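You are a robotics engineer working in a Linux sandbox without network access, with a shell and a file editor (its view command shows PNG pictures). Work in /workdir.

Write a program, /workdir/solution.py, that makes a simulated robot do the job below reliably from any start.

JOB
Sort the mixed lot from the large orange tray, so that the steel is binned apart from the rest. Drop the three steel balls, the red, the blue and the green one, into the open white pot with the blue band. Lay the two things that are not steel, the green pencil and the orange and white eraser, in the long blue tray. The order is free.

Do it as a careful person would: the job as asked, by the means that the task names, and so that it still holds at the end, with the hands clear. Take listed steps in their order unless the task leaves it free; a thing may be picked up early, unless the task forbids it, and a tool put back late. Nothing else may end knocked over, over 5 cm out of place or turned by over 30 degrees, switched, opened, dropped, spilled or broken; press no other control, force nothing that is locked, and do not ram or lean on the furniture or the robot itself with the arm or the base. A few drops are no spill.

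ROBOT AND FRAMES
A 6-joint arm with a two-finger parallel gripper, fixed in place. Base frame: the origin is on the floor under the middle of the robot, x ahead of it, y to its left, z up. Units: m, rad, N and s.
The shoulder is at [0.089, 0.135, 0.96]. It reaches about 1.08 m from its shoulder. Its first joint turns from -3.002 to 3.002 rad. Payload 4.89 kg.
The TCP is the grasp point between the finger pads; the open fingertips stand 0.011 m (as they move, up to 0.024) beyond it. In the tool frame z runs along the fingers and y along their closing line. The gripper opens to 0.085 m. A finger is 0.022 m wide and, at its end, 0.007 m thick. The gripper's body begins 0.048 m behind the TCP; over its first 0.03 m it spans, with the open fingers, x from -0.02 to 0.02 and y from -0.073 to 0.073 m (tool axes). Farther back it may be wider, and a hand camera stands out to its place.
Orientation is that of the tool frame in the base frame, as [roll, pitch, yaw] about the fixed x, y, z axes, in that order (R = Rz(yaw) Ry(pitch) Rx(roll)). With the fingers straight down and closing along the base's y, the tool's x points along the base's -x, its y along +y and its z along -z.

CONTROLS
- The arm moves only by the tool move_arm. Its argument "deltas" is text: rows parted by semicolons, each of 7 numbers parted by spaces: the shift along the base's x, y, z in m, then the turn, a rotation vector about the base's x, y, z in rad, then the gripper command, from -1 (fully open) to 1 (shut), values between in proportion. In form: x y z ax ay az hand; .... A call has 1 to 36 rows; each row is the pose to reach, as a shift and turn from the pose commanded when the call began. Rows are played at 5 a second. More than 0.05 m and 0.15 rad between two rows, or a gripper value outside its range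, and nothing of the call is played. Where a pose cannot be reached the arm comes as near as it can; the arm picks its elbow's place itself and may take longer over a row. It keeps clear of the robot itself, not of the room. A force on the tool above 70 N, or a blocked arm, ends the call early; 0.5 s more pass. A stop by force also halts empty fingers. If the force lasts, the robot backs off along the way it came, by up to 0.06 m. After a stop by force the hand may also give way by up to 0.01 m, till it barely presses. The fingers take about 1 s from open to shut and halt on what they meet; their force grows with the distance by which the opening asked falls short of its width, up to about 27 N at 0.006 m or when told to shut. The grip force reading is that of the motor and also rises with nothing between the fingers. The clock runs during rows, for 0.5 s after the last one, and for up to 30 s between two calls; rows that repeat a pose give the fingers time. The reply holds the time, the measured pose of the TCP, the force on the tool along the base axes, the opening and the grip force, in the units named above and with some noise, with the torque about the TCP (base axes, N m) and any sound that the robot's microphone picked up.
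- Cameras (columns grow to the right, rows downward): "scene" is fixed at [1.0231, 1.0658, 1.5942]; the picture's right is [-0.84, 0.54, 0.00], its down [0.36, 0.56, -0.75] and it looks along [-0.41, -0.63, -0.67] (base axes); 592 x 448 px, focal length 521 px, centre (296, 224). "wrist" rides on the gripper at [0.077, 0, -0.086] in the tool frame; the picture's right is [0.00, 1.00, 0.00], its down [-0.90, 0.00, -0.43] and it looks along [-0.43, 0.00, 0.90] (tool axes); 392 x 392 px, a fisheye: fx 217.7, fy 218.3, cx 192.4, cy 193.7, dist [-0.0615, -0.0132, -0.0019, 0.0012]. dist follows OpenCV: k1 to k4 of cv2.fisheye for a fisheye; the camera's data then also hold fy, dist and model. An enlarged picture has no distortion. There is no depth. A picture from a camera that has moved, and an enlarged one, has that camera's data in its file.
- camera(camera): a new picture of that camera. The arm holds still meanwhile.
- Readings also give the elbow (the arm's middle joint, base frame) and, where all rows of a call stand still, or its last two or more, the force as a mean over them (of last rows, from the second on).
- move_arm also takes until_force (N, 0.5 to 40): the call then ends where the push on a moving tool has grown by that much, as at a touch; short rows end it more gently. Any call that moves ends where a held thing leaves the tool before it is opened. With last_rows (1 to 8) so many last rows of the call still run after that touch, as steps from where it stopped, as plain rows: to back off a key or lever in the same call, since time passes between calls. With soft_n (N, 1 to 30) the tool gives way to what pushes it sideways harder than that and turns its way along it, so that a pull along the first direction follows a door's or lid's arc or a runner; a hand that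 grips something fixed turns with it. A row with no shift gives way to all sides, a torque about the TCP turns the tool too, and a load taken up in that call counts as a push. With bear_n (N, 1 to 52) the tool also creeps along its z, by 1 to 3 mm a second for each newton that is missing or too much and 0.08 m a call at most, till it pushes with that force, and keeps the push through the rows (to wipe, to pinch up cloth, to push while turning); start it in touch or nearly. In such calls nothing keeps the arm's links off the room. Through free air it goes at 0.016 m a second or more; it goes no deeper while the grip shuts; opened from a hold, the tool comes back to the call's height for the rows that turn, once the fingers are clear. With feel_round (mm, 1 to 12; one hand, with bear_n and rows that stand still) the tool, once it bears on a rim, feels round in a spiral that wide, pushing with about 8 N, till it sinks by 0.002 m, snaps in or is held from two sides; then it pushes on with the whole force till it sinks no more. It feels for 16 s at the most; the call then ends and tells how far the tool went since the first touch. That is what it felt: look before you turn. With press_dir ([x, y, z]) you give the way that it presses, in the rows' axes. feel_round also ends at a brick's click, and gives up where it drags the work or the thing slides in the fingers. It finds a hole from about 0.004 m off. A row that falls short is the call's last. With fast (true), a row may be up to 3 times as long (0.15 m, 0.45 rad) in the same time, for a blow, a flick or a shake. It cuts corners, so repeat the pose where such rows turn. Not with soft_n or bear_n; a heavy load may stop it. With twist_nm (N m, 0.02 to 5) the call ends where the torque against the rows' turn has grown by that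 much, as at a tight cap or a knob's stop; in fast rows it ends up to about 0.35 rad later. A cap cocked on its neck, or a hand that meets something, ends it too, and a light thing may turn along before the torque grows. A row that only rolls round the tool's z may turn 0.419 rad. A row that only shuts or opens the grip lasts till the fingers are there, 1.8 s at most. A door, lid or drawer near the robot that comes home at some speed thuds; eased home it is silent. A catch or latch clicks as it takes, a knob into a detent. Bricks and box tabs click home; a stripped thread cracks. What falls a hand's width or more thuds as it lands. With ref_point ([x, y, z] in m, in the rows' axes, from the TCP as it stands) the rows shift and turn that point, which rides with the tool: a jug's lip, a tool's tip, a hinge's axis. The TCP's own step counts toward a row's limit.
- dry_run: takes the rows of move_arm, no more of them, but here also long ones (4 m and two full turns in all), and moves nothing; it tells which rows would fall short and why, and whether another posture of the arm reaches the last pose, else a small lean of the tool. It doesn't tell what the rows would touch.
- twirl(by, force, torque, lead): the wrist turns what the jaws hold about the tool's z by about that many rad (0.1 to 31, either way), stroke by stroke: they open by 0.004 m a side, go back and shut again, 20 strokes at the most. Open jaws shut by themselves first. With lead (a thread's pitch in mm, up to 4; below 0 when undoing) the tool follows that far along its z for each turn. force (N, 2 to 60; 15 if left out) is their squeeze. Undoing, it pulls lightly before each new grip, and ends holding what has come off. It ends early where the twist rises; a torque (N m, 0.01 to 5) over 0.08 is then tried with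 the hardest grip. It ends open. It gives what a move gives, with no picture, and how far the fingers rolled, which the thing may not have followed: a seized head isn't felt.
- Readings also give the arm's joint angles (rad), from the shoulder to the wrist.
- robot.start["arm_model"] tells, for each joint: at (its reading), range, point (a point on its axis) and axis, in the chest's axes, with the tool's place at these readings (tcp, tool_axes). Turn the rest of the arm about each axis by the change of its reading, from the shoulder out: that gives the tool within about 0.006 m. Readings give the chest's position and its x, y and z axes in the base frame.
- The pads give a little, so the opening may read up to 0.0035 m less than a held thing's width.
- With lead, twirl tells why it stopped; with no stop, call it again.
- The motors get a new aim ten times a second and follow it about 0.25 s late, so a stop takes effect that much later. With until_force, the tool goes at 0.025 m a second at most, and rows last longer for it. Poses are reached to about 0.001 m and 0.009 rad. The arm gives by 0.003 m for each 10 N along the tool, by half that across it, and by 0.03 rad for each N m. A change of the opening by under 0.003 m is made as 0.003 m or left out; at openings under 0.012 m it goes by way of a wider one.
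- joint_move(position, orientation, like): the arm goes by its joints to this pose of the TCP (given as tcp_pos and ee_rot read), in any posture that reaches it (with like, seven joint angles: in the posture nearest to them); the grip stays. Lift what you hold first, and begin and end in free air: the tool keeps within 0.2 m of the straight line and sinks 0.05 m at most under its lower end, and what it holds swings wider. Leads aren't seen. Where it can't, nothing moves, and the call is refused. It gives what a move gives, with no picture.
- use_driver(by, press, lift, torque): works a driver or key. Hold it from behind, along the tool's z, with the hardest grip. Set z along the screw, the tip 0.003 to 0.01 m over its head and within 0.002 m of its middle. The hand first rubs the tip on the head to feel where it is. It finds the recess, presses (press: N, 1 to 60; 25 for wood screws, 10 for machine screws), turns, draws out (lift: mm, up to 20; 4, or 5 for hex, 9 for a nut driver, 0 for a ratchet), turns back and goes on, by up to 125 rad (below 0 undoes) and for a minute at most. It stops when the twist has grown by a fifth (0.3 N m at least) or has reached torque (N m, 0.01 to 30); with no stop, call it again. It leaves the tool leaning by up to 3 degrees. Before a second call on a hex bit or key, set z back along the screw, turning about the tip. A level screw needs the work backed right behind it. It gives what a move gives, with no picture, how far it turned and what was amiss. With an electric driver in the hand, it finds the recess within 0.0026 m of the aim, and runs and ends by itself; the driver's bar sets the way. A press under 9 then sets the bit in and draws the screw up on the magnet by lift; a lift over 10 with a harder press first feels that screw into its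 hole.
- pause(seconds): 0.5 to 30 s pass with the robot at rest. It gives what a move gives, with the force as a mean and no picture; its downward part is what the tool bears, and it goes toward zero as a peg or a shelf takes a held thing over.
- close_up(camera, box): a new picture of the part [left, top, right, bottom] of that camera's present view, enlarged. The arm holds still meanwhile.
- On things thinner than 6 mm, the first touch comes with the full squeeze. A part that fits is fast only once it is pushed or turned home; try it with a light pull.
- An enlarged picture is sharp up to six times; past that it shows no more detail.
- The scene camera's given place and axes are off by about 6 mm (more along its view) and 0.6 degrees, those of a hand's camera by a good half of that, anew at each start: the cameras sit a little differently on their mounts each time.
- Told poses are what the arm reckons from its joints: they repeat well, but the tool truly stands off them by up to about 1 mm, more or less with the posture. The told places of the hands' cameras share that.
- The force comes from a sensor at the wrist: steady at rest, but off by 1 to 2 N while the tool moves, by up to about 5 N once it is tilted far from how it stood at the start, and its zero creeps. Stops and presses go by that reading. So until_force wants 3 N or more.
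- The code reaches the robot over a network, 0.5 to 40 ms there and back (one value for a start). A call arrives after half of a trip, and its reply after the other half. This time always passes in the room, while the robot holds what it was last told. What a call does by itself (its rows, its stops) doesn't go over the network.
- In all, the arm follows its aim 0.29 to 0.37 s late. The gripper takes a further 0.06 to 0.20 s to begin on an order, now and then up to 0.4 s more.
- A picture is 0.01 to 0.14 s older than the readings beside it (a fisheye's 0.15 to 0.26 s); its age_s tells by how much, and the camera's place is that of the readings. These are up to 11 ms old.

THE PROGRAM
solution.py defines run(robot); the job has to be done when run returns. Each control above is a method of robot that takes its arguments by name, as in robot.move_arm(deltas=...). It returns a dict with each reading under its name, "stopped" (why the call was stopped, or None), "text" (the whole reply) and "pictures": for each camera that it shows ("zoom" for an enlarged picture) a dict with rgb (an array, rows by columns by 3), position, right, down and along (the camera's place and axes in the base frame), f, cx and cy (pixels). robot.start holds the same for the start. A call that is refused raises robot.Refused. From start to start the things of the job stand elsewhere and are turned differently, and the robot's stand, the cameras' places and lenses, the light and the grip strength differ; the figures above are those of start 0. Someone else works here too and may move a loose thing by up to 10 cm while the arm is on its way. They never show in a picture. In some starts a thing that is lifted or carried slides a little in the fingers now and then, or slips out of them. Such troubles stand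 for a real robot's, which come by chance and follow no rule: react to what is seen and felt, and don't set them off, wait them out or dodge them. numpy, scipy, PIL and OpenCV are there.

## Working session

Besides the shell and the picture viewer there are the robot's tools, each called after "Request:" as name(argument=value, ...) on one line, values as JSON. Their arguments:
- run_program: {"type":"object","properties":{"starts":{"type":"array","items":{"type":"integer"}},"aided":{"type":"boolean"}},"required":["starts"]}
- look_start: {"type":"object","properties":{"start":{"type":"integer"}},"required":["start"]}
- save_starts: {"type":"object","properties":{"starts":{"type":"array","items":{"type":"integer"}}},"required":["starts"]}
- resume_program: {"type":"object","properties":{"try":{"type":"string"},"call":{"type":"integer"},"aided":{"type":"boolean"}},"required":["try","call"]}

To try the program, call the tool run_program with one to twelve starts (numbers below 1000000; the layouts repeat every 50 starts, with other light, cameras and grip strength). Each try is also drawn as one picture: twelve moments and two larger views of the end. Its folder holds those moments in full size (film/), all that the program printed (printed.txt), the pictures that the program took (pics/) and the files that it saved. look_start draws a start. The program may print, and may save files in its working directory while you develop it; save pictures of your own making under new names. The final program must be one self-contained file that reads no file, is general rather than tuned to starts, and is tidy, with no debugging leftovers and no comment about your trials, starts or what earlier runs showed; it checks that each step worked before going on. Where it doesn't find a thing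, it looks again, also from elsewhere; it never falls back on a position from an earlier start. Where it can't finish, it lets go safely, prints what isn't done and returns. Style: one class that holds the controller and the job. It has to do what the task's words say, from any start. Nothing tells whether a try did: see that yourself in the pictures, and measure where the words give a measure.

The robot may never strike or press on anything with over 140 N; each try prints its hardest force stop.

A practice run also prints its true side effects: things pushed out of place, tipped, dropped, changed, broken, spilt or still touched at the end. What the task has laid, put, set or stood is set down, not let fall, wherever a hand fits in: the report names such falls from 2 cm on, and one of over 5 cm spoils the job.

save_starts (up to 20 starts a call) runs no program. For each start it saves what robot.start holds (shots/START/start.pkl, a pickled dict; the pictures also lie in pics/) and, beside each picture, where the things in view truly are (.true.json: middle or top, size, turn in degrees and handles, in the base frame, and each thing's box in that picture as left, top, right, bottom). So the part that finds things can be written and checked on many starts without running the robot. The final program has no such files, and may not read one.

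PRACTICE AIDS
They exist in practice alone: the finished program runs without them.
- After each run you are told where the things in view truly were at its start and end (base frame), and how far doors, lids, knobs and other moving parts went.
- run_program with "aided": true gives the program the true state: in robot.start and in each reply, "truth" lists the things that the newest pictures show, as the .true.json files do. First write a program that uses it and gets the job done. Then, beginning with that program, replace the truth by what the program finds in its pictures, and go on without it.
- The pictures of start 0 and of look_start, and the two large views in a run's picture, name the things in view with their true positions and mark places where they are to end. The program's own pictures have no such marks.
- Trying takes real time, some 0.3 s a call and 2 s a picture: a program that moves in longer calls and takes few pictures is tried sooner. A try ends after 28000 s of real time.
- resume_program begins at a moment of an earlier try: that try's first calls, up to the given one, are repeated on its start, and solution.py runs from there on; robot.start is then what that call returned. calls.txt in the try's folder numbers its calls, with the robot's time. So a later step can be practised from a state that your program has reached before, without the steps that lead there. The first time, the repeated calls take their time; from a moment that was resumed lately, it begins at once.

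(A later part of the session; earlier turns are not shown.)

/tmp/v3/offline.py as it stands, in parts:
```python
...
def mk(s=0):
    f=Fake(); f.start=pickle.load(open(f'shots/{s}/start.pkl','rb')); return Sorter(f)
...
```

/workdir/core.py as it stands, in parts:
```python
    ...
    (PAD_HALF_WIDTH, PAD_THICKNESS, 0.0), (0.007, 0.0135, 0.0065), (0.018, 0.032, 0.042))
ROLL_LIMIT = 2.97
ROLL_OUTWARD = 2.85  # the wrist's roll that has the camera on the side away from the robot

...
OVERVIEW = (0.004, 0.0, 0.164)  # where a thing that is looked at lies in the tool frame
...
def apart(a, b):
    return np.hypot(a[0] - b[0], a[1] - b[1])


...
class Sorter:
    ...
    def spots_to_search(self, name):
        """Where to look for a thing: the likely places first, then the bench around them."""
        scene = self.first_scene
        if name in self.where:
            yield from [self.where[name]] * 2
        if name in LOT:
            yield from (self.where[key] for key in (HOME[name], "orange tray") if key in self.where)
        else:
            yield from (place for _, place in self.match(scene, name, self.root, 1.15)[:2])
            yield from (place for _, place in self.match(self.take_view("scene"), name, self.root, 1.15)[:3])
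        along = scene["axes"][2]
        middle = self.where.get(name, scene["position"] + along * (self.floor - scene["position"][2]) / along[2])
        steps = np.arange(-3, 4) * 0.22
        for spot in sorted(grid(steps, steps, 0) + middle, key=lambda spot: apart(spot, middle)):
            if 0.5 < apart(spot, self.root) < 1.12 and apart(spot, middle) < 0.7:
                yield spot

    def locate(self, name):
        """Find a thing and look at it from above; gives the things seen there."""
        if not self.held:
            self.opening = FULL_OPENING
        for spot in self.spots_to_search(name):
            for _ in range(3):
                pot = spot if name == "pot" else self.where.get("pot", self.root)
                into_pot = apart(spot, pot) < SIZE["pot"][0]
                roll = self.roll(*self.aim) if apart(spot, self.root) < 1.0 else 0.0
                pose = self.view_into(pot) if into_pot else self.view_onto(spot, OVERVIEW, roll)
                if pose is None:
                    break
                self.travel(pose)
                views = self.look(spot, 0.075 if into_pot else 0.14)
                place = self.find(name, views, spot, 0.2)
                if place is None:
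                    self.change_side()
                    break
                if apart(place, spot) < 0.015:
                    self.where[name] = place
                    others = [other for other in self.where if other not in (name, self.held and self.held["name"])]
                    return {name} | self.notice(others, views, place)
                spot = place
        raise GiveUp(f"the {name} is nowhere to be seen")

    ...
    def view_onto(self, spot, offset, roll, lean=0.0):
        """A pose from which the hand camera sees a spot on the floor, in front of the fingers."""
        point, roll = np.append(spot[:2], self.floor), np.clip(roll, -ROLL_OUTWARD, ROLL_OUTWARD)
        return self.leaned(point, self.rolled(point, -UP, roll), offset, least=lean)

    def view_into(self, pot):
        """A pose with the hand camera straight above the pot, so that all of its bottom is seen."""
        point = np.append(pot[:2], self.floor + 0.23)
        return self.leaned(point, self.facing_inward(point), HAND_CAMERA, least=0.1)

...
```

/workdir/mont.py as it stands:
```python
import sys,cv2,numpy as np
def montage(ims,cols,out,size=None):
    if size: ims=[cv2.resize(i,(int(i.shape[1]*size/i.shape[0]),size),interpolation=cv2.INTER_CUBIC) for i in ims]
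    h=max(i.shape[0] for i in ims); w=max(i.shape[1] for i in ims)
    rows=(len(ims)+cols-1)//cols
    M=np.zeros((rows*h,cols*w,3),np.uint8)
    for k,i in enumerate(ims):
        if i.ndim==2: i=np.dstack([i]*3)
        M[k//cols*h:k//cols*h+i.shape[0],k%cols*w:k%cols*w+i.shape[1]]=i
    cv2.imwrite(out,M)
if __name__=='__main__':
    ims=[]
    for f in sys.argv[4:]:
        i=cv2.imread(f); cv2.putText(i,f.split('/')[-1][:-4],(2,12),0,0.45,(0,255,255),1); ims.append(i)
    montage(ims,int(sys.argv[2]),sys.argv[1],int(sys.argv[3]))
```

```bash
cd /workdir; python3 - <<'E'
from offline import *
S=mk()
for spot in ([0.09,0.14,0],[0.15,0.2,0],[0.3,0.2,0],[1.6,1.0,0]):
    try: print(spot, S.view_onto(np.array(spot),OVERVIEW,0.3), S.view_into(np.array(spot)))
    except Exception as e: print(spot,'EXC',repr(e))
print(S.root,S.side_offset)
E
cat pre4.py; cat core.py devwrap.py pre_common.py pre13.py > solution.py
```

```text
[0.09, 0.14, 0] (array([0.09395464, 0.13939934, 0.966     ]), array([[-0.98866112,  0.15016385,  0.        ],
       [ 0.15016385,  0.98866112,  0.        ],
       [ 0.        ,  0.        , -1.        ]])) (array([0.02263312, 0.15225378, 0.93906697]), array([[ 0.98515691, -0.1404264 ,  0.09872332],
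       [-0.14255821, -0.98967507,  0.01484646],
       [ 0.09561917, -0.02869991, -0.99500417]]))
[0.15, 0.2, 0] (array([0.15392746, 0.20075834, 0.966     ]), array([[-0.98186433, -0.1895849 ,  0.        ],
       [-0.1895849 ,  0.98186433,  0.        ],
       [ 0.        ,  0.        , -1.        ]])) (array([0.08241924, 0.18898674, 0.93906697]), array([[ 0.97601549,  0.19909968,  0.08805154],
       [ 0.19557793, -0.9795589 ,  0.04704931],
       [ 0.09561917, -0.02869991, -0.99500417]]))
[0.3, 0.2, 0] (array([0.3039953 , 0.19980608, 0.966     ]), array([[-0.99882418,  0.04847938,  0.        ],
       [ 0.04847938,  0.99882418,  0.        ],
       [ 0.        ,  0.        , -1.        ]])) (array([0.23173429, 0.20531449, 0.93906697]), array([[ 0.99456205, -0.0386893 ,  0.09669264],
       [-0.04127108, -0.99883905,  0.0248444 ],
       [ 0.09561917, -0.02869991, -0.99500417]]))
[1.6, 1.0, 0] None None
[0.06 0.   0.96] 0.1339819


def prestep(S, spy):
    S.survey()
    for n in LOT[:-1]: S.insist(n, partial(S.sort, n))
    def stage():
        if S.inspect('eraser') == 'tipped': return True
        S.turn_over()
    S.insist('stage', stage)
    S.turns_left = TURNS
    print('STAGED')
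    finish(S)
```

Request:
run_program(starts=[18,13,9,22], aided=true)

```text
start 18: the program ran to its end; ended at 487 s after 310 calls; force stops 0; side effects: none; picture: runs/026_start18/film.png
truly, at the start (base frame, m): red ball middle [0.725, 0.534, 0.808], turned -45.0 degrees; ball pot middle [0.936, 0.236, 0.83], turned -124.0 degrees; blue ball middle [0.693, 0.509, 0.808], turned -45.0 degrees; green ball middle [0.682, 0.562, 0.808], turned -45.0 degrees; eraser middle [0.636, 0.608, 0.808], turned -45.0 degrees; blue rail tray top [0.371, 0.783, 0.802], turned 69.0 degrees; pencil middle [0.626, 0.527, 0.806], turned -45.0 degrees
truly, at the end (base frame, m): ball pot middle [0.937, 0.236, 0.83], turned -125.0 degrees; blue ball middle [0.927, 0.246, 0.808], turned -49.0 degrees; green ball middle [0.938, 0.234, 0.808], turned -78.0 degrees; eraser middle [0.39, 0.789, 0.808], turned -110.0 degrees; blue rail tray top [0.371, 0.784, 0.802], turned 69.0 degrees; pencil middle [0.352, 0.789, 0.806], turned -111.0 degrees; blue rail tray middle [0.371, 0.784, 0.807], turned 69.0 degrees; bench scale tare button middle [0.56, 0.924, 0.819], slid to -0.0 (shut 0.0, open 0.002); orange battery middle [0.639, 0.813, 0.807], turned -41.0 degrees; orange battery middle [0.661, 0.835, 0.807], turned -53.0 degrees; yellow battery tray middle [0.668, 0.81, 0.805], turned -39.0 degrees; bench scale middle [0.573, 1.025, 0.809], turned -40.0 degrees; grey battery middle [0.69, 0.792, 0.807], turned 33.0 degrees; orange block tray middle [0.659, 0.56, 0.808], turned -45.0 degrees; silver ball middle [0.764, 0.741, 0.811], turned -45.0 degrees
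truly, parts that move: yellow release key slides from 0 (shut) to 5 (open) mm: -0 at the start, -0 to -0 on the way, -0 at the end; green lever turns from 0 (shut) to 360 (open) degrees: -0 at the start, -0 to -0 on the way, -0 at the end; lift switch slides from 0 (shut) to 5 (open) mm: 0 at the start, 0 to 0 on the way, 0 at the end; bench scale tare button slides from 0 (shut) to 2 (open) mm: -0 at the start, -0 to -0 on the way, -0 at the end; test key slides from 0 (shut) to 3 (open) mm: -0 at the start, -0 to -0 on the way, -0 at the end; teal release key slides from 0 (shut) to 5 (open) mm: -0 at the start, -0 to -0 on the way, -0 at the end
STAGED pencil [ -0.  -60.8] 0.0 0.806
STAGED red ball [91.2 61.5] -10.0 0.808
STAGED blue ball [60.1 -4.9] 0.0 0.808
STAGED green ball [14.8 24.7] 0.0 0.808
STAGED eraser [-65.8  57.3] 0.0 0.808
pencil: there was no room for the fingers
clearing the hand: stopped in row 3: the held thing left the tool; the commanded pose is now the measured one
red ball: there was no room for the fingers
red ball: there was no room for the fingers
eraser: there was no room for the fingers
clearing the hand: stopped in row 3: the held thing left the tool; the commanded pose is now the measured one
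eraser: stopped in row 7: the held thing left the tool; the commanded pose is now the measured one
PRINT WRONG
Everything is sorted.
END 487.3 cpu 43

start 13: the program ran to its end; ended at 482 s after 293 calls; force stops 0; side effects: none; picture: runs/026_start13/film.png
truly, at the start (base frame, m): red ball middle [0.725, 0.534, 0.808], turned -45.0 degrees; ball pot middle [0.878, 0.37, 0.83], turned 42.0 degrees; blue ball middle [0.693, 0.509, 0.808], turned -45.0 degrees; green ball middle [0.682, 0.562, 0.808], turned -45.0 degrees; eraser middle [0.636, 0.608, 0.808], turned -45.0 degrees; blue rail tray top [0.364, 0.835, 0.802], turned 86.0 degrees; pencil middle [0.626, 0.527, 0.806], turned -45.0 degrees
truly, at the end (base frame, m): ball pot middle [0.878, 0.37, 0.83], turned 42.0 degrees; green ball middle [0.89, 0.341, 0.808], turned 134.0 degrees; eraser middle [0.377, 0.834, 0.808], turned -94.0 degrees; blue rail tray top [0.364, 0.836, 0.802], turned 86.0 degrees; pencil middle [0.343, 0.836, 0.806], turned -94.0 degrees; blue rail tray middle [0.364, 0.836, 0.807], turned 86.0 degrees; bench scale tare button middle [0.56, 0.924, 0.819], slid to -0.0 (shut 0.0, open 0.002); orange battery middle [0.639, 0.813, 0.807], turned -41.0 degrees; bench scale middle [0.573, 1.025, 0.809], turned -40.0 degrees; orange battery middle [0.661, 0.835, 0.807], turned -53.0 degrees; yellow battery tray middle [0.668, 0.81, 0.805], turned -39.0 degrees; grey battery middle [0.69, 0.792, 0.807], turned 33.0 degrees; orange block tray middle [0.655, 0.555, 0.808], turned -45.0 degrees
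truly, parts that move: yellow release key slides from 0 (shut) to 5 (open) mm: -0 at the start, -0 to -0 on the way, -0 at the end; green lever turns from 0 (shut) to 360 (open) degrees: -0 at the start, -0 to -0 on the way, -0 at the end; bench scale tare button slides from 0 (shut) to 2 (open) mm: -0 at the start, -0 to -0 on the way, -0 at the end; teal release key slides from 0 (shut) to 5 (open) mm: -0 at the start, -0 to -0 on the way, -0 at the end
STAGED pencil [ -0.  -63.6] 0.0 0.806
STAGED red ball [91.2 60.1] -14.0 0.808
STAGED blue ball [60.1 -4.9] 0.0 0.808
STAGED green ball [14.8 24.7] 0.0 0.808
STAGED eraser [-45.3  -2.8] -6.0 0.808
pencil: there was no room for the fingers
pencil: there was no room for the fingers
pencil: there was no room for the fingers
red ball: there was no room for the fingers
red ball: there was no room for the fingers
Everything is sorted.
END 481.5 cpu 46

start 9: the program ran to its end; ended at 478 s after 293 calls; force stops 0; side effects: none; picture: runs/026_start9/film.png
truly, at the start (base frame, m): red ball middle [0.725, 0.534, 0.808], turned -45.0 degrees; ball pot middle [0.846, 0.27, 0.83], turned 108.0 degrees; blue ball middle [0.693, 0.509, 0.808], turned -45.0 degrees; green ball middle [0.682, 0.562, 0.808], turned -45.0 degrees; eraser middle [0.636, 0.608, 0.808], turned -45.0 degrees; blue rail tray top [0.425, 0.747, 0.802], turned -35.0 degrees; pencil middle [0.626, 0.527, 0.806], turned -45.0 degrees
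truly, at the end (base frame, m): red ball middle [0.822, 0.262, 0.808], turned 105.0 degrees; ball pot middle [0.847, 0.271, 0.83], turned 108.0 degrees; blue ball middle [0.848, 0.248, 0.808], turned -75.0 degrees; green ball middle [0.847, 0.27, 0.808], turned -72.0 degrees; eraser middle [0.433, 0.758, 0.808], turned -35.0 degrees; blue rail tray top [0.425, 0.747, 0.802], turned -34.0 degrees; pencil middle [0.411, 0.73, 0.806], turned -34.0 degrees; blue rail tray middle [0.425, 0.747, 0.807], turned -34.0 degrees; bench scale tare button middle [0.56, 0.924, 0.819], slid to -0.0 (shut 0.0, open 0.002); orange battery middle [0.639, 0.813, 0.807], turned -41.0 degrees; orange battery middle [0.661, 0.835, 0.807], turned -53.0 degrees; yellow battery tray middle [0.668, 0.81, 0.805], turned -39.0 degrees; grey battery middle [0.69, 0.792, 0.807], turned 33.0 degrees; orange block tray middle [0.654, 0.555, 0.808], turned -45.0 degrees; bench scale middle [0.573, 1.025, 0.809], turned -40.0 degrees; silver ball middle [0.764, 0.741, 0.811], turned -45.0 degrees
truly, parts that move: yellow release key slides from 0 (shut) to 5 (open) mm: -0 at the start, -0 to -0 on the way, -0 at the end; green lever turns from 0 (shut) to 360 (open) degrees: -0 at the start, -0 to -0 on the way, -0 at the end; bench scale tare button slides from 0 (shut) to 2 (open) mm: -0 at the start, -0 to -0 on the way, -0 at the end; teal release key slides from 0 (shut) to 5 (open) mm: -0 at the start, -0 to -0 on the way, -0 at the end; test key slides from 0 (shut) to 3 (open) mm: -0 at the start, -0 to -0 on the way, -0 at the end
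STAGED pencil [  0.7 -61.5] 0.0 0.806
STAGED red ball [91.2 61.5] -81.0 0.808
STAGED blue ball [60.1 -4.9] 0.0 0.808
STAGED green ball [15.6 25.5] 0.0 0.808
STAGED eraser [-66.5  56.6] 0.0 0.808
pencil: stopped in row 4: the held thing left the tool; the commanded pose is now the measured one
pencil: there was no room for the fingers
clearing the hand: stopped in row 3: the held thing left the tool; the commanded pose is now the measured one
red ball: there was no room for the fingers
red ball: there was no room for the fingers
eraser: there was no room for the fingers
Everything is sorted.
END 477.5 cpu 40

start 22: the program ran to its end; ended at 385 s after 247 calls; force stops 0; side effects: none; picture: runs/026_start22/film.png
truly, at the start (base frame, m): red ball middle [0.689, 0.499, 0.808], turned -45.0 degrees; ball pot middle [0.876, 0.227, 0.83], turned -3.0 degrees; blue ball middle [0.658, 0.474, 0.808], turned -45.0 degrees; green ball middle [0.647, 0.527, 0.808], turned -45.0 degrees; eraser middle [0.601, 0.573, 0.808], turned -45.0 degrees; blue rail tray top [0.394, 0.704, 0.802], turned 15.0 degrees; pencil middle [0.59, 0.491, 0.806], turned -45.0 degrees
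truly, at the end (base frame, m): red ball middle [0.868, 0.199, 0.808], turned -126.0 degrees; ball pot middle [0.876, 0.228, 0.83], turned -3.0 degrees; green ball middle [0.87, 0.231, 0.808], turned 176.0 degrees; eraser middle [0.391, 0.717, 0.808], turned 15.0 degrees; blue rail tray top [0.394, 0.704, 0.802], turned 15.0 degrees; pencil middle [0.401, 0.682, 0.806], turned 15.0 degrees; blue rail tray middle [0.394, 0.704, 0.807], turned 15.0 degrees; orange battery middle [0.603, 0.778, 0.807], turned -41.0 degrees; bench scale tare button middle [0.524, 0.889, 0.819], slid to -0.0 (shut 0.0, open 0.002); yellow battery tray middle [0.633, 0.774, 0.805], turned -39.0 degrees; orange battery middle [0.625, 0.8, 0.807], turned -53.0 degrees; grey battery middle [0.655, 0.757, 0.807], turned 33.0 degrees; orange block tray middle [0.619, 0.52, 0.808], turned -45.0 degrees; silver ball middle [0.728, 0.706, 0.811], turned -45.0 degrees; wooden ball dish middle [0.732, 0.689, 0.811], turned -45.0 degrees; bench scale middle [0.537, 0.99, 0.809], turned -40.0 degrees
truly, parts that move: yellow release key slides from 0 (shut) to 5 (open) mm: -0 at the start, -0 to -0 on the way, -0 at the end; teal release key slides from 0 (shut) to 5 (open) mm: -0 at the start, -0 to -0 on the way, -0 at the end; green lever turns from 0 (shut) to 360 (open) degrees: -0 at the start, -0 to -0 on the way, -0 at the end; lift switch slides from 0 (shut) to 5 (open) mm: 0 at the start, 0 to 0 on the way, 0 at the end; bench scale tare button slides from 0 (shut) to 2 (open) mm: -0 at the start, -0 to -0 on the way, -0 at the end; test key slides from 0 (shut) to 3 (open) mm: -0 at the start, -0 to -0 on the way, -0 at the end
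STAGED gap to pot 5.789408087883592e-05
STAGED pencil [-268.7  -39.6] 60.0 0.806
STAGED red ball [341.5 -21.9] -120.0 0.806
STAGED blue ball [106.8 -30.4] -104.0 0.806
STAGED green ball [-12.   24.7] 174.0 0.808
STAGED eraser [-50.2  24.7] 0.0 0.808
Everything is sorted.
END 385.3 cpu 30
```

```bash
cd /workdir; python3 - <<'E'
s=open('core.py').read()
s=s.replace('''        for spot in self.spots_to_search(name):
            for _ in range(3):
''','''        for spot in self.spots_to_search(name):
            if apart(spot, self.root) < NEAREST:
                continue
            for _ in range(3):
''')
s=s.replace('''            if 0.5 < apart(spot, self.root) < 1.12 and apart(spot, middle) < 0.7:
''','''            if apart(spot, self.root) < 1.12 and apart(spot, middle) < 0.7:
''')
s=s.replace('''ROLL_LIMIT = 2.97
''','''NEAREST = 0.5  # the hand does not look for things closer to the arm's root than this
ROLL_LIMIT = 2.97
''')
open('core.py','w').write(s)
E
python3 - <<'E'
import json,glob,numpy as np,pickle
m=[]
for f in glob.glob('/workdir/shots/*/start.pkl'):
    s=pickle.load(open(f,'rb')); root=np.array(s['arm_model']['point'][0])+s['chest position']
    for g in glob.glob(f.replace('start.pkl','pics/*scene*.true.json')):
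        T=json.load(open(g)); T=T if isinstance(T,list) else T.get('things',T)
        for t in T:
            if t['name'] in('ball pot','blue rail tray','orange block tray','pencil','eraser'):
                c=t.get('centre',t.get('top')); m.append(np.hypot(c[0]-root[0],c[1]-root[1]))
print(len(m),min(m),max(m))
E
cat core.py devwrap.py pre_common.py pre4.py > solution.py
```

```text
125 0.6347467526502204 1.0214695394381568
```

Request:
run_program(starts=[304,311,324], aided=true)

```text
start 304: the program ran to its end; ended at 502 s after 345 calls; force stops 0; side effects: none; picture: runs/027_start304/film.png
truly, at the start (base frame, m): ball pot middle [0.894, 0.479, 0.83], turned -104.0 degrees; eraser middle [0.671, 0.644, 0.808], turned -45.0 degrees; blue rail tray top [0.495, 0.813, 0.802], turned -5.0 degrees; pencil middle [0.661, 0.562, 0.806], turned -45.0 degrees
truly, at the end (base frame, m): ball pot middle [0.895, 0.479, 0.83], turned -104.0 degrees; eraser middle [0.497, 0.828, 0.808], turned 174.0 degrees; blue rail tray top [0.495, 0.814, 0.802], turned -5.0 degrees; pencil middle [0.494, 0.792, 0.806], turned -5.0 degrees; blue rail tray middle [0.495, 0.814, 0.807], turned -5.0 degrees; orange battery middle [0.674, 0.849, 0.807], turned -41.0 degrees; bench scale tare button middle [0.595, 0.96, 0.819], slid to -0.0 (shut 0.0, open 0.002); orange battery middle [0.696, 0.871, 0.807], turned -53.0 degrees; yellow battery tray middle [0.703, 0.845, 0.805], turned -39.0 degrees; grey battery middle [0.725, 0.828, 0.807], turned 33.0 degrees; orange block tray middle [0.689, 0.593, 0.808], turned -45.0 degrees; bench scale middle [0.608, 1.061, 0.809], turned -40.0 degrees; silver ball middle [0.799, 0.777, 0.811], turned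 -45.0 degrees; wooden ball dish middle [0.802, 0.76, 0.811], turned -45.0 degrees; test key middle [0.82, 0.888, 0.818], slid to -0.0 (shut 0.0, open 0.003); battery tester middle [0.811, 0.907, 0.808], turned -37.0 degrees
truly, parts that move: test key slides from 0 (shut) to 3 (open) mm: -0 at the start, -0 to -0 on the way, -0 at the end; yellow release key slides from 0 (shut) to 5 (open) mm: -0 at the start, -0 to -0 on the way, -0 at the end; green lever turns from 0 (shut) to 360 (open) degrees: -0 at the start, -0 to -0 on the way, -0 at the end; bench scale tare button slides from 0 (shut) to 2 (open) mm: -0 at the start, -0 to -0 on the way, -0 at the end; tester bay contact spring slides from 0 (shut) to 2 (open) mm: -0 at the start, -0 to -0 on the way, -0 at the end
STAGED
Everything is sorted.
END 502.3 cpu 55

start 311: the program ran to its end; ended at 508 s after 342 calls; force stops 0; side effects: none; picture: runs/027_start311/film.png
truly, at the start (base frame, m): ball pot middle [0.975, 0.303, 0.83], turned -98.0 degrees; eraser middle [0.636, 0.679, 0.808], turned -45.0 degrees; blue rail tray top [0.443, 0.759, 0.802], turned -56.0 degrees; pencil middle [0.626, 0.598, 0.806], turned -45.0 degrees
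truly, at the end (base frame, m): red ball middle [0.979, 0.335, 0.808], turned 28.0 degrees; ball pot middle [0.975, 0.303, 0.83], turned -98.0 degrees; blue ball middle [0.945, 0.301, 0.808], turned 18.0 degrees; eraser middle [0.456, 0.768, 0.808], turned -56.0 degrees; blue rail tray top [0.443, 0.759, 0.802], turned -56.0 degrees; pencil middle [0.427, 0.746, 0.806], turned -56.0 degrees; blue rail tray middle [0.443, 0.759, 0.807], turned -56.0 degrees; orange battery middle [0.639, 0.884, 0.807], turned -41.0 degrees; orange block tray middle [0.653, 0.628, 0.808], turned -45.0 degrees; bench scale tare button middle [0.56, 0.995, 0.819], slid to -0.0 (shut 0.0, open 0.002); yellow battery tray middle [0.668, 0.88, 0.805], turned -39.0 degrees; orange battery middle [0.661, 0.906, 0.807], turned -53.0 degrees; grey battery middle [0.69, 0.863, 0.807], turned 33.0 degrees; wooden ball dish middle [0.767, 0.795, 0.811], turned -45.0 degrees; bench scale middle [0.573, 1.096, 0.809], turned -40.0 degrees; battery tester middle [0.776, 0.942, 0.808], turned -37.0 degrees
truly, parts that move: teal release key slides from 0 (shut) to 5 (open) mm: -0 at the start, -0 to -0 on the way, -0 at the end; yellow release key slides from 0 (shut) to 5 (open) mm: -0 at the start, -0 to -0 on the way, -0 at the end; green lever turns from 0 (shut) to 360 (open) degrees: -0 at the start, -0 to -0 on the way, -0 at the end; lift switch slides from 0 (shut) to 5 (open) mm: 0 at the start, 0 to 0 on the way, 0 at the end; bench scale tare button slides from 0 (shut) to 2 (open) mm: -0 at the start, -0 to -0 on the way, -0 at the end; test key slides from 0 (shut) to 3 (open) mm: -0 at the start, -0 to -0 on the way, -0 at the end
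STAGED
Everything is sorted.
END 508.4 cpu 47

start 324: the program ran to its end; ended at 496 s after 336 calls; force stops 0; side effects: none; picture: runs/027_start324/film.png
truly, at the start (base frame, m): ball pot middle [0.775, 0.376, 0.83], turned -155.0 degrees; eraser middle [0.424, 0.608, 0.808], turned -45.0 degrees; blue rail tray top [0.134, 0.815, 0.802], turned 177.0 degrees; pencil middle [0.414, 0.527, 0.806], turned -45.0 degrees; orange block tray middle [0.442, 0.555, 0.808], turned -45.0 degrees
truly, at the end (base frame, m): red ball middle [0.754, 0.399, 0.808], turned -48.0 degrees; ball pot middle [0.775, 0.376, 0.83], turned -155.0 degrees; eraser middle [0.132, 0.829, 0.808], turned -2.0 degrees; blue rail tray top [0.134, 0.815, 0.802], turned 177.0 degrees; pencil middle [0.133, 0.793, 0.806], turned -3.0 degrees; blue rail tray middle [0.134, 0.815, 0.807], turned 177.0 degrees; bench scale tare button middle [0.347, 0.924, 0.819], slid to -0.0 (shut 0.0, open 0.002); orange battery middle [0.427, 0.813, 0.807], turned -41.0 degrees; orange battery middle [0.448, 0.835, 0.807], turned -53.0 degrees; bench scale middle [0.361, 1.025, 0.809], turned -40.0 degrees; yellow battery tray middle [0.456, 0.81, 0.805], turned -39.0 degrees; grey battery middle [0.478, 0.792, 0.807], turned 33.0 degrees; orange block tray middle [0.44, 0.557, 0.808], turned -45.0 degrees
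truly, parts that move: yellow release key slides from 0 (shut) to 5 (open) mm: -0 at the start, -0 to -0 on the way, -0 at the end; test key slides from 0 (shut) to 3 (open) mm: -0 at the start, -0 to -0 on the way, -0 at the end; teal release key slides from 0 (shut) to 5 (open) mm: -0 at the start, -0 to -0 on the way, -0 at the end; green lever turns from 0 (shut) to 360 (open) degrees: -0 at the start, -0 to -0 on the way, -0 at the end; lift switch slides from 0 (shut) to 5 (open) mm: 0 at the start, 0 to 0 on the way, 0 at the end; bench scale tare button slides from 0 (shut) to 2 (open) mm: -0 at the start, -0 to -0 on the way, -0 at the end
STAGED
Everything is sorted.
END 495.8 cpu 51
```

```bash
cd /workdir; sed -i 's/^NEAREST = 0.5  /NEAREST = 0.45  /' core.py; cp core.py core_v4.py; cp core.py solution.py; python3 -c "import solution"; wc -l solution.py; awk 'length>120' solution.py; grep -nE "open\(|truth|pickle|import |print\(|#" solution.py | grep -v -- "-----"; python3 - <<'E'
import ast,re
s=open('/workdir/solution.py').read(); t=ast.parse(s)
names=[n.name for n in ast.walk(t) if isinstance(n,(ast.FunctionDef,ast.ClassDef))]+re.findall(r'^([A-Z_]+)\b',s,re.M)
print('unused:',[n for n in names if len(re.findall(r'\b'+n+r'\b',s))<2])
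E
```

```text
1008 solution.py
6:from functools import partial
7:from itertools import product
9:import cv2
10:import numpy as np
11:from scipy.optimize import least_squares
12:from scipy.spatial.transform import Rotation
16:# The hand.
20:FINGER_PARTS = (  # half width, thickness from the pad's face, distance back from the tip
22:NEAREST = 0.45  # the hand does not look for things closer to the arm's root than this
24:ROLL_OUTWARD = 2.85  # the wrist's roll that has the camera on the side away from the robot
26:# The things: half length, half width and height above the trays' floor.
43:BENCH_HEIGHT = 0.8    # first guess only; the height is measured
44:CLEAR_HEIGHT = 0.108  # TCP over the floor, with the fingertips above everything of the job
45:LOW_HEIGHT = 0.063    # the same, with the fingertips above the trays and what lies in them
46:OVERVIEW = (0.004, 0.0, 0.164)  # where a thing that is looked at lies in the tool frame
47:CALIBRATION_VIEWS = (           # the same for the balls, with the wrist's roll and the tool's lean
50:TURNING_PITCHES = (-0.52, 0.8)  # the tool's pitch as it takes a tipped eraser, and as it sets it down
124:        self.aim = self.pose()            # the pose last commanded
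125:        self.opening = FULL_OPENING       # the opening last commanded
126:        self.held = None                  # what the fingers hold, and how
127:        self.where = {}                   # name -> place, as last seen
128:        self.floor = BENCH_HEIGHT + 0.002  # height of the trays' floor
129:        self.mount = np.zeros(6)          # hand camera's true shift and turn on its mount
130:        self.before_nudge = {}            # name -> all places, before that thing was first nudged
131:        self.snags = []                   # points where the fingers met something that was not seen
132:        self.turns_left = TURNS           # moves that may still be spent on getting the eraser face up
175:            for x in (-0.05, 0.005, 0.06)]  # glare may whiten any one stretch of it
182:            for half_y, top in ((0.011, 0.012), (0.006, 0.022))]  # flat, or on its edge
405:    def shows_print(self):
893:        turn = np.copysign(np.pi / 2, to_local(self.where["pot"], place)[1])  # the hand tilts away from the pot
918:                print(f"clearing the hand: {trouble}")
932:        if not self.turns_left or self.shows_print():
936:        return not self.shows_print()
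960:            self.turns_left = 0  # it is untouched, so its faces cannot be told apart
988:                print(f"{label}: {trouble}")
1004:        print("Not sorted: " + ", ".join(left) if left else "Everything is sorted.")
unused: ['run', '__init__']
```

Request:
run_program(starts=[30,31,32,33,34,35,36,37,38,39])

```text
start 30: the program ran to its end; ended at 252 s after 185 calls; force stops 0; side effects: none; picture: runs/028_start30/film.png
truly, at the start (base frame, m): ball pot middle [0.839, 0.328, 0.83], turned -51.0 degrees; eraser middle [0.601, 0.573, 0.808], turned -45.0 degrees; blue rail tray top [0.358, 0.751, 0.802], turned 155.0 degrees; pencil middle [0.59, 0.491, 0.806], turned -45.0 degrees
truly, at the end (base frame, m): eraser middle [0.364, 0.764, 0.808], turned -25.0 degrees; blue rail tray top [0.358, 0.751, 0.802], turned 155.0 degrees; pencil middle [0.351, 0.732, 0.806], turned -25.0 degrees; blue rail tray middle [0.358, 0.751, 0.807], turned 155.0 degrees; bench scale tare button middle [0.524, 0.889, 0.819], slid to -0.0 (shut 0.0, open 0.002); orange battery middle [0.603, 0.778, 0.807], turned -41.0 degrees; orange battery middle [0.625, 0.8, 0.807], turned -53.0 degrees; yellow battery tray middle [0.633, 0.774, 0.805], turned -39.0 degrees; grey battery middle [0.655, 0.757, 0.807], turned 33.0 degrees; bench scale middle [0.537, 0.99, 0.809], turned -40.0 degrees; orange block tray middle [0.619, 0.52, 0.808], turned -45.0 degrees; wooden ball dish middle [0.732, 0.689, 0.811], turned -45.0 degrees; battery tester middle [0.74, 0.836, 0.808], turned -37.0 degrees
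truly, parts that move: bench scale tare button slides from 0 (shut) to 2 (open) mm: -0 at the start, -0 to -0 on the way, -0 at the end; yellow release key slides from 0 (shut) to 5 (open) mm: -0 at the start, -0 to -0 on the way, -0 at the end; green lever turns from 0 (shut) to 360 (open) degrees: -0 at the start, -0 to -0 on the way, -0 at the end; lift switch slides from 0 (shut) to 5 (open) mm: 0 at the start, 0 to 0 on the way, 0 at the end; test key slides from 0 (shut) to 3 (open) mm: -0 at the start, -0 to -0 on the way, -0 at the end
Everything is sorted.

start 31: the program ran to its end; ended at 247 s after 185 calls; force stops 0; side effects: none; picture: runs/028_start31/film.png
truly, at the start (base frame, m): ball pot middle [0.803, 0.319, 0.83], turned -106.0 degrees; eraser middle [0.636, 0.608, 0.808], turned -45.0 degrees; blue rail tray top [0.434, 0.789, 0.802], turned -91.0 degrees; pencil middle [0.626, 0.527, 0.806], turned -45.0 degrees
truly, at the end (base frame, m): ball pot middle [0.803, 0.318, 0.83], turned -106.0 degrees; eraser middle [0.45, 0.789, 0.808], turned -91.0 degrees; blue rail tray top [0.434, 0.789, 0.802], turned -91.0 degrees; pencil middle [0.414, 0.788, 0.806], turned -92.0 degrees; blue rail tray middle [0.434, 0.789, 0.807], turned -91.0 degrees; bench scale tare button middle [0.559, 0.924, 0.819], slid to -0.0 (shut 0.0, open 0.002); orange battery middle [0.638, 0.813, 0.807], turned -41.0 degrees; orange battery middle [0.66, 0.835, 0.807], turned -53.0 degrees; yellow battery tray middle [0.668, 0.81, 0.805], turned -39.0 degrees; grey battery middle [0.69, 0.792, 0.807], turned 33.0 degrees; bench scale middle [0.572, 1.026, 0.809], turned -40.0 degrees; orange block tray middle [0.654, 0.556, 0.808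], turned -45.0 degrees; silver ball middle [0.763, 0.741, 0.811], turned -45.0 degrees; wooden ball dish middle [0.767, 0.725, 0.811], turned -45.0 degrees; battery tester middle [0.775, 0.872, 0.808], turned -37.0 degrees
truly, parts that move: yellow release key slides from 0 (shut) to 5 (open) mm: -0 at the start, -0 to -0 on the way, -0 at the end; green lever turns from 0 (shut) to 360 (open) degrees: -0 at the start, -0 to -0 on the way, -0 at the end; bench scale tare button slides from 0 (shut) to 2 (open) mm: -0 at the start, -0 to -0 on the way, -0 at the end; test key slides from 0 (shut) to 3 (open) mm: -0 at the start, -0 to -0 on the way, -0 at the end
Everything is sorted.

start 32: the program ran to its end; ended at 241 s after 188 calls; force stops 0; side effects: none; picture: runs/028_start32/film.png
truly, at the start (base frame, m): red ball middle [0.725, 0.463, 0.808], turned -45.0 degrees; ball pot middle [0.876, 0.375, 0.83], turned -91.0 degrees; blue ball middle [0.693, 0.438, 0.808], turned -45.0 degrees; green ball middle [0.682, 0.491, 0.808], turned -45.0 degrees; eraser middle [0.636, 0.537, 0.808], turned -45.0 degrees; blue rail tray top [0.366, 0.673, 0.802], turned -51.0 degrees; pencil middle [0.626, 0.456, 0.806], turned -45.0 degrees; orange block tray middle [0.654, 0.484, 0.808], turned -45.0 degrees
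truly, at the end (base frame, m): red ball middle [0.865, 0.367, 0.808], turned -160.0 degrees; ball pot middle [0.876, 0.376, 0.83], turned -91.0 degrees; eraser middle [0.378, 0.684, 0.808], turned -52.0 degrees; blue rail tray top [0.366, 0.673, 0.802], turned -51.0 degrees; pencil middle [0.351, 0.659, 0.806], turned -51.0 degrees; blue rail tray middle [0.366, 0.673, 0.807], turned -51.0 degrees; orange battery middle [0.639, 0.742, 0.807], turned -41.0 degrees; yellow battery tray middle [0.668, 0.739, 0.805], turned -39.0 degrees; orange block tray middle [0.654, 0.484, 0.808], turned -45.0 degrees; bench scale middle [0.573, 0.955, 0.809], turned -40.0 degrees; wooden ball dish middle [0.767, 0.654, 0.811], turned -45.0 degrees
truly, parts that move: yellow release key slides from 0 (shut) to 5 (open) mm: -0 at the start, -0 to -0 on the way, -0 at the end; green lever turns from 0 (shut) to 360 (open) degrees: -0 at the start, -0 to -0 on the way, -0 at the end; bench scale tare button slides from 0 (shut) to 2 (open) mm: -0 at the start, -0 to -0 on the way, -0 at the end; teal release key slides from 0 (shut) to 5 (open) mm: -0 at the start, -0 to -0 on the way, -0 at the end; test key slides from 0 (shut) to 3 (open) mm: -0 at the start, -0 to -0 on the way, -0 at the end
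Everything is sorted.

start 33: the program ran to its end; ended at 255 s after 182 calls; force stops 0; side effects: none; picture: runs/028_start33/film.png
truly, at the start (base frame, m): red ball middle [0.725, 0.534, 0.808], turned -45.0 degrees; ball pot middle [0.875, 0.318, 0.83], turned 52.0 degrees; blue ball middle [0.693, 0.509, 0.808], turned -45.0 degrees; green ball middle [0.682, 0.562, 0.808], turned -45.0 degrees; eraser middle [0.636, 0.608, 0.808], turned -45.0 degrees; blue rail tray top [0.37, 0.772, 0.802], turned -58.0 degrees; pencil middle [0.626, 0.527, 0.806], turned -45.0 degrees
truly, at the end (base frame, m): red ball middle [0.871, 0.336, 0.808], turned -22.0 degrees; ball pot middle [0.875, 0.317, 0.83], turned 52.0 degrees; blue ball middle [0.88, 0.298, 0.808], turned 55.0 degrees; green ball middle [0.874, 0.318, 0.808], turned -48.0 degrees; eraser middle [0.381, 0.779, 0.808], turned -58.0 degrees; blue rail tray top [0.37, 0.772, 0.802], turned -58.0 degrees; pencil middle [0.352, 0.759, 0.806], turned -58.0 degrees; blue rail tray middle [0.37, 0.772, 0.807], turned -58.0 degrees; bench scale tare button middle [0.559, 0.924, 0.819], slid to -0.0 (shut 0.0, open 0.002); orange battery middle [0.638, 0.813, 0.807], turned -41.0 degrees; orange battery middle [0.66, 0.835, 0.807], turned -53.0 degrees; yellow battery tray middle [0.668, 0.81, 0.805], turned -39.0 degrees; grey battery middle [0.69, 0.792, 0.807], turned 33.0 degrees; bench scale middle [0.572, 1.026, 0.809], turned -40.0 degrees; orange block tray middle [0.654, 0.555, 0.808], turned -45.0 degrees; silver ball middle [0.763, 0.741, 0.811], turned -45.0 degrees
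truly, parts that move: yellow release key slides from 0 (shut) to 5 (open) mm: -0 at the start, -0 to -0 on the way, -0 at the end; teal release key slides from 0 (shut) to 5 (open) mm: -0 at the start, -0 to -0 on the way, -0 at the end; green lever turns from 0 (shut) to 360 (open) degrees: -0 at the start, -0 to -0 on the way, -0 at the end; bench scale tare button slides from 0 (shut) to 2 (open) mm: -0 at the start, -0 to -0 on the way, -0 at the end; lift switch slides from 0 (shut) to 5 (open) mm: 0 at the start, 0 to 0 on the way, 0 at the end; test key slides from 0 (shut) to 3 (open) mm: -0 at the start, -0 to -0 on the way, -0 at the end
Everything is sorted.

start 34: the program ran to its end; ended at 264 s after 182 calls; force stops 0; side effects: none; picture: runs/028_start34/film.png
truly, at the start (base frame, m): ball pot middle [0.965, 0.366, 0.83], turned 104.0 degrees; eraser middle [0.601, 0.643, 0.808], turned -45.0 degrees; blue rail tray top [0.29, 0.817, 0.802], turned -46.0 degrees; pencil middle [0.59, 0.562, 0.806], turned -45.0 degrees
truly, at the end (base frame, m): red ball middle [0.945, 0.341, 0.808], turned 125.0 degrees; ball pot middle [0.965, 0.366, 0.83], turned 104.0 degrees; green ball middle [0.964, 0.361, 0.808], turned 178.0 degrees; eraser middle [0.3, 0.827, 0.808], turned -46.0 degrees; blue rail tray top [0.29, 0.817, 0.802], turned -45.0 degrees; pencil middle [0.27, 0.795, 0.806], turned -46.0 degrees; blue rail tray middle [0.29, 0.817, 0.807], turned -45.0 degrees; bench scale tare button middle [0.524, 0.959, 0.819], slid to -0.0 (shut 0.0, open 0.002); orange battery middle [0.603, 0.848, 0.807], turned -41.0 degrees; orange battery middle [0.625, 0.87, 0.807], turned -53.0 degrees; yellow battery tray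 middle [0.633, 0.845, 0.805], turned -39.0 degrees; bench scale middle [0.537, 1.061, 0.809], turned -40.0 degrees; grey battery middle [0.655, 0.827, 0.807], turned 33.0 degrees; orange block tray middle [0.619, 0.591, 0.808], turned -45.0 degrees
truly, parts that move: yellow release key slides from 0 (shut) to 5 (open) mm: -0 at the start, -0 to -0 on the way, -0 at the end; test key slides from 0 (shut) to 3 (open) mm: -0 at the start, -0 to -0 on the way, -0 at the end; green lever turns from 0 (shut) to 360 (open) degrees: -0 at the start, -0 to -0 on the way, -0 at the end; teal release key slides from 0 (shut) to 5 (open) mm: -0 at the start, -0 to -0 on the way, -0 at the end; bench scale tare button slides from 0 (shut) to 2 (open) mm: -0 at the start, -0 to -0 on the way, -0 at the end; lift switch slides from 0 (shut) to 5 (open) mm: 0 at the start, 0 to 0 on the way, 0 at the end
pencil: stopped in row 5: the held thing left the tool; the commanded pose is now the measured one
Everything is sorted.

start 35: the program ran to its end; ended at 250 s after 185 calls; force stops 0; side effects: none; picture: runs/028_start35/film.png
truly, at the start (base frame, m): red ball middle [0.76, 0.499, 0.808], turned -45.0 degrees; ball pot middle [0.877, 0.331, 0.83], turned -174.0 degrees; blue ball middle [0.728, 0.474, 0.808], turned -45.0 degrees; green ball middle [0.718, 0.527, 0.808], turned -45.0 degrees; eraser middle [0.672, 0.573, 0.808], turned -45.0 degrees; blue rail tray top [0.387, 0.803, 0.802], turned -140.0 degrees; pencil middle [0.661, 0.492, 0.806], turned -45.0 degrees
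truly, at the end (base frame, m): red ball middle [0.863, 0.34, 0.808], turned 173.0 degrees; ball pot middle [0.877, 0.331, 0.83], turned -175.0 degrees; green ball middle [0.877, 0.332, 0.808], turned -53.0 degrees; eraser middle [0.378, 0.814, 0.808], turned 40.0 degrees; blue rail tray top [0.387, 0.803, 0.802], turned -140.0 degrees; pencil middle [0.401, 0.787, 0.806], turned 40.0 degrees; blue rail tray middle [0.387, 0.803, 0.807], turned -140.0 degrees; bench scale tare button middle [0.595, 0.889, 0.819], slid to -0.0 (shut 0.0, open 0.002); orange battery middle [0.674, 0.778, 0.807], turned -41.0 degrees; bench scale middle [0.608, 0.99, 0.809], turned -40.0 degrees; orange battery middle [0.696, 0.8, 0.807], turned -53.0 degrees; yellow battery tray middle [0.703, 0.775, 0.805], turned -39.0 degrees; grey battery middle [0.725, 0.757, 0.807], turned 33.0 degrees; orange block tray middle [0.689, 0.52, 0.808], turned -45.0 degrees; silver ball middle [0.799, 0.706, 0.811], turned -45.0 degrees; wooden ball dish middle [0.802, 0.69, 0.811], turned -45.0 degrees
truly, parts that move: yellow release key slides from 0 (shut) to 5 (open) mm: -0 at the start, -0 to -0 on the way, -0 at the end; green lever turns from 0 (shut) to 360 (open) degrees: -0 at the start, -0 to -0 on the way, -0 at the end; bench scale tare button slides from 0 (shut) to 2 (open) mm: -0 at the start, -0 to -0 on the way, -0 at the end; test key slides from 0 (shut) to 3 (open) mm: -0 at the start, -0 to -0 on the way, -0 at the end
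Everything is sorted.

start 36: the program ran to its end; ended at 274 s after 192 calls; force stops 0; side effects: none; picture: runs/028_start36/film.png
truly, at the start (base frame, m): ball pot middle [0.845, 0.435, 0.83], turned -148.0 degrees; eraser middle [0.601, 0.644, 0.808], turned -45.0 degrees; blue rail tray top [0.36, 0.898, 0.802], turned 151.0 degrees; pencil middle [0.59, 0.562, 0.806], turned -45.0 degrees
truly, at the end (base frame, m): ball pot middle [0.845, 0.435, 0.83], turned -148.0 degrees; eraser middle [0.367, 0.912, 0.808], turned -29.0 degrees; blue rail tray top [0.36, 0.899, 0.802], turned 151.0 degrees; pencil middle [0.352, 0.88, 0.806], turned -29.0 degrees; blue rail tray middle [0.36, 0.899, 0.807], turned 151.0 degrees; bench scale tare button middle [0.524, 0.96, 0.819], slid to -0.0 (shut 0.0, open 0.002); orange battery middle [0.603, 0.849, 0.807], turned -41.0 degrees; bench scale middle [0.537, 1.061, 0.809], turned -40.0 degrees; orange battery middle [0.625, 0.871, 0.807], turned -53.0 degrees; yellow battery tray middle [0.633, 0.845, 0.805], turned -39.0 degrees; grey battery middle [0.654, 0.828, 0.807], turned 33.0 degrees; orange block tray middle [0.619, 0.591, 0.808], turned -45.0 degrees; silver ball middle [0.728, 0.777, 0.811], turned -45.0 degrees; battery tester middle [0.74, 0.907, 0.808], turned -37.0 degrees; wooden ball dish middle [0.732, 0.76, 0.811], turned -45.0 degrees; test key middle [0.75, 0.888, 0.818], slid to -0.0 (shut 0.0, open 0.003)
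truly, parts that move: bench scale tare button slides from 0 (shut) to 2 (open) mm: -0 at the start, -0 to -0 on the way, -0 at the end; yellow release key slides from 0 (shut) to 5 (open) mm: -0 at the start, -0 to -0 on the way, -0 at the end; green lever turns from 0 (shut) to 360 (open) degrees: -0 at the start, -0 to -0 on the way, -0 at the end; test key slides from 0 (shut) to 3 (open) mm: -0 at the start, -0 to -0 on the way, -0 at the end; tester bay contact spring slides from 0 (shut) to 2 (open) mm: -0 at the start, -0 to -0 on the way, -0 at the end
Everything is sorted.

start 37: the program ran to its end; ended at 274 s after 194 calls; force stops 0; side effects: none; picture: runs/028_start37/film.png
truly, at the start (base frame, m): ball pot middle [0.729, 0.453, 0.83], turned 86.0 degrees; eraser middle [0.601, 0.643, 0.808], turned -45.0 degrees; blue rail tray top [0.351, 0.909, 0.802], turned -51.0 degrees; pencil middle [0.59, 0.562, 0.806], turned -45.0 degrees
truly, at the end (base frame, m): ball pot middle [0.729, 0.453, 0.83], turned 86.0 degrees; eraser middle [0.39, 0.882, 0.808], turned -49.0 degrees; blue rail tray top [0.352, 0.909, 0.802], turned -51.0 degrees; pencil middle [0.336, 0.893, 0.806], turned -51.0 degrees; blue rail tray middle [0.352, 0.909, 0.807], turned -51.0 degrees; bench scale tare button middle [0.524, 0.959, 0.819], slid to -0.0 (shut 0.0, open 0.002); orange battery middle [0.603, 0.848, 0.807], turned -41.0 degrees; bench scale middle [0.537, 1.061, 0.809], turned -40.0 degrees; orange battery middle [0.625, 0.87, 0.807], turned -53.0 degrees; yellow battery tray middle [0.633, 0.845, 0.805], turned -39.0 degrees; grey battery middle [0.655, 0.827, 0.807], turned 33.0 degrees; orange block tray middle [0.619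, 0.591, 0.808], turned -45.0 degrees; silver ball middle [0.728, 0.776, 0.811], turned -45.0 degrees; battery tester middle [0.74, 0.907, 0.808], turned -37.0 degrees; test key middle [0.75, 0.888, 0.818], slid to -0.0 (shut 0.0, open 0.003); wooden ball dish middle [0.732, 0.76, 0.811], turned -45.0 degrees
truly, parts that move: bench scale tare button slides from 0 (shut) to 2 (open) mm: -0 at the start, -0 to -0 on the way, -0 at the end; yellow release key slides from 0 (shut) to 5 (open) mm: -0 at the start, -0 to -0 on the way, -0 at the end; green lever turns from 0 (shut) to 360 (open) degrees: -0 at the start, -0 to -0 on the way, -0 at the end; tester bay contact spring slides from 0 (shut) to 2 (open) mm: -0 at the start, -0 to -0 on the way, -0 at the end; test key slides from 0 (shut) to 3 (open) mm: -0 at the start, -0 to -0 on the way, -0 at the end
Everything is sorted.

start 38: the program ran to its end; ended at 299 s after 212 calls; force stops 0; side effects: none; picture: runs/028_start38/film.png
truly, at the start (base frame, m): red ball middle [0.725, 0.534, 0.808], turned -45.0 degrees; ball pot middle [0.889, 0.35, 0.83], turned 76.0 degrees; blue ball middle [0.693, 0.509, 0.808], turned -45.0 degrees; green ball middle [0.682, 0.562, 0.808], turned -45.0 degrees; eraser middle [0.636, 0.608, 0.808], turned -45.0 degrees; blue rail tray top [0.505, 0.702, 0.802], turned -111.0 degrees; pencil middle [0.626, 0.527, 0.806], turned -45.0 degrees
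truly, at the end (base frame, m): ball pot middle [0.889, 0.35, 0.83], turned 76.0 degrees; eraser middle [0.521, 0.696, 0.808], turned 69.0 degrees; blue rail tray top [0.505, 0.702, 0.802], turned -111.0 degrees; pencil middle [0.485, 0.707, 0.806], turned -111.0 degrees; blue rail tray middle [0.505, 0.702, 0.807], turned -111.0 degrees; orange battery middle [0.638, 0.813, 0.807], turned -41.0 degrees; yellow battery tray middle [0.668, 0.81, 0.805], turned -39.0 degrees; orange battery middle [0.66, 0.835, 0.807], turned -53.0 degrees; bench scale tare button middle [0.559, 0.924, 0.819], slid to -0.0 (shut 0.0, open 0.002); grey battery middle [0.69, 0.792, 0.807], turned 33.0 degrees; orange block tray middle [0.654, 0.555, 0.808], turned -45.0 degrees; silver ball middle [0.763, 0.741, 0.811], turned -45.0 degrees; wooden ball dish middle [0.767, 0.725, 0.811], turned -45.0 degrees; bench scale middle [0.572, 1.026, 0.809], turned -40.0 degrees
truly, parts that move: test key slides from 0 (shut) to 3 (open) mm: -0 at the start, -0 to -0 on the way, -0 at the end; yellow release key slides from 0 (shut) to 5 (open) mm: -0 at the start, -0 to -0 on the way, -0 at the end; green lever turns from 0 (shut) to 360 (open) degrees: -0 at the start, -0 to -0 on the way, -0 at the end; bench scale tare button slides from 0 (shut) to 2 (open) mm: -0 at the start, -0 to -0 on the way, -0 at the end; lift switch slides from 0 (shut) to 5 (open) mm: 0 at the start, 0 to 0 on the way, 0 at the end; teal release key slides from 0 (shut) to 5 (open) mm: -0 at the start, -0 to -0 on the way, -0 at the end
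eraser: the fingers missed it
Everything is sorted.

start 39: the program ran to its end; ended at 261 s after 188 calls; force stops 0; side effects: none; picture: runs/028_start39/film.png
truly, at the start (base frame, m): ball pot middle [0.718, 0.373, 0.83], turned -3.0 degrees; eraser middle [0.636, 0.608, 0.808], turned -45.0 degrees; blue rail tray top [0.348, 0.83, 0.802], turned -9.0 degrees; pencil middle [0.626, 0.527, 0.806], turned -45.0 degrees
truly, at the end (base frame, m): ball pot middle [0.718, 0.373, 0.83], turned -3.0 degrees; eraser middle [0.35, 0.844, 0.808], turned -8.0 degrees; blue rail tray top [0.348, 0.83, 0.802], turned -9.0 degrees; pencil middle [0.346, 0.807, 0.806], turned -8.0 degrees; blue rail tray middle [0.348, 0.83, 0.807], turned -9.0 degrees; bench scale tare button middle [0.559, 0.924, 0.819], slid to -0.0 (shut 0.0, open 0.002); orange battery middle [0.638, 0.813, 0.807], turned -41.0 degrees; bench scale middle [0.572, 1.026, 0.809], turned -40.0 degrees; orange battery middle [0.66, 0.835, 0.807], turned -53.0 degrees; yellow battery tray middle [0.668, 0.81, 0.805], turned -39.0 degrees; grey battery middle [0.69, 0.792, 0.807], turned 33.0 degrees; orange block tray middle [0.654, 0.555, 0.808], turned -45.0 degrees
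truly, parts that move: bench scale tare button slides from 0 (shut) to 2 (open) mm: -0 at the start, -0 to -0 on the way, -0 at the end; yellow release key slides from 0 (shut) to 5 (open) mm: -0 at the start, -0 to -0 on the way, -0 at the end; green lever turns from 0 (shut) to 360 (open) degrees: -0 at the start, -0 to -0 on the way, -0 at the end; test key slides from 0 (shut) to 3 (open) mm: -0 at the start, -0 to -0 on the way, -0 at the end
Everything is sorted.
```

```bash
cd /workdir; ls runs/028_start30/pics | tail -12; cat > ends.py <<'E'
import sys,glob,cv2,json,numpy as np
from mont import montage
ims=[]
for d in sorted(glob.glob(sys.argv[1])):
    Z=sorted(glob.glob(d+'/pics/*zoom*.png'))
    C=[json.load(open(z[:-4]+'.json')) for z in Z]
    last=np.array(C[-1]['position']); k=max(i for i,c in enumerate(C) if np.linalg.norm(np.array(c['position'])-last)>0.25)
    for z in (Z[k],Z[-1]):
        i=cv2.imread(z); cv2.putText(i,d.split('_')[-1],(4,22),0,0.8,(0,255,255),2); ims.append(i)
montage(ims,6 if len(ims)>20 else 4 if len(ims)<9 else 5,'pics/a.png',280)
E
python3 ends.py 'runs/028*'; grep -n "left the tool" -B2 -A2 runs/028_start34/calls.txt | cut -c1-250 | head -20; head -c 600 runs/028_start34/calls.txt
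```

```text
208_wrist.json
208_wrist.png
209_zoom.json
209_zoom.png
211_wrist.json
211_wrist.png
212_zoom.json
212_zoom.png
214_wrist.json
214_wrist.png
215_zoom.json
215_zoom.png
1 4.4 s move_arm
2 4.4 s camera
3 4.5 s close_up
4 5.2 s camera
5 5.2 s close_up
6 6.1 s camera
7 6.2 s close_up
8 11.0 s move_arm
9 11.0 s camera
10 11.1 s close_up
11 13.2 s move_arm
12 13.2 s camera
13 13.2 s close_up
14 17.3 s move_arm
15 17.3 s camera
16 17.4 s close_up
17 21.5 s move_arm
18 21.5 s camera
19 21.5 s close_up
20 23.8 s move_arm
21 23.8 s camera
22 23.9 s close_up
23 26.6 s move_arm
24 26.6 s camera
25 26.6 s close_up
26 34.2 s move_arm
27 34.2 s camera
28 34.3 s close_up
29 40.3 s move_arm
30 40.3 s camera
31 40.4 s close_up
32 44.2 s move_arm
33 44.2 s camera
34 44.3 s clo
```

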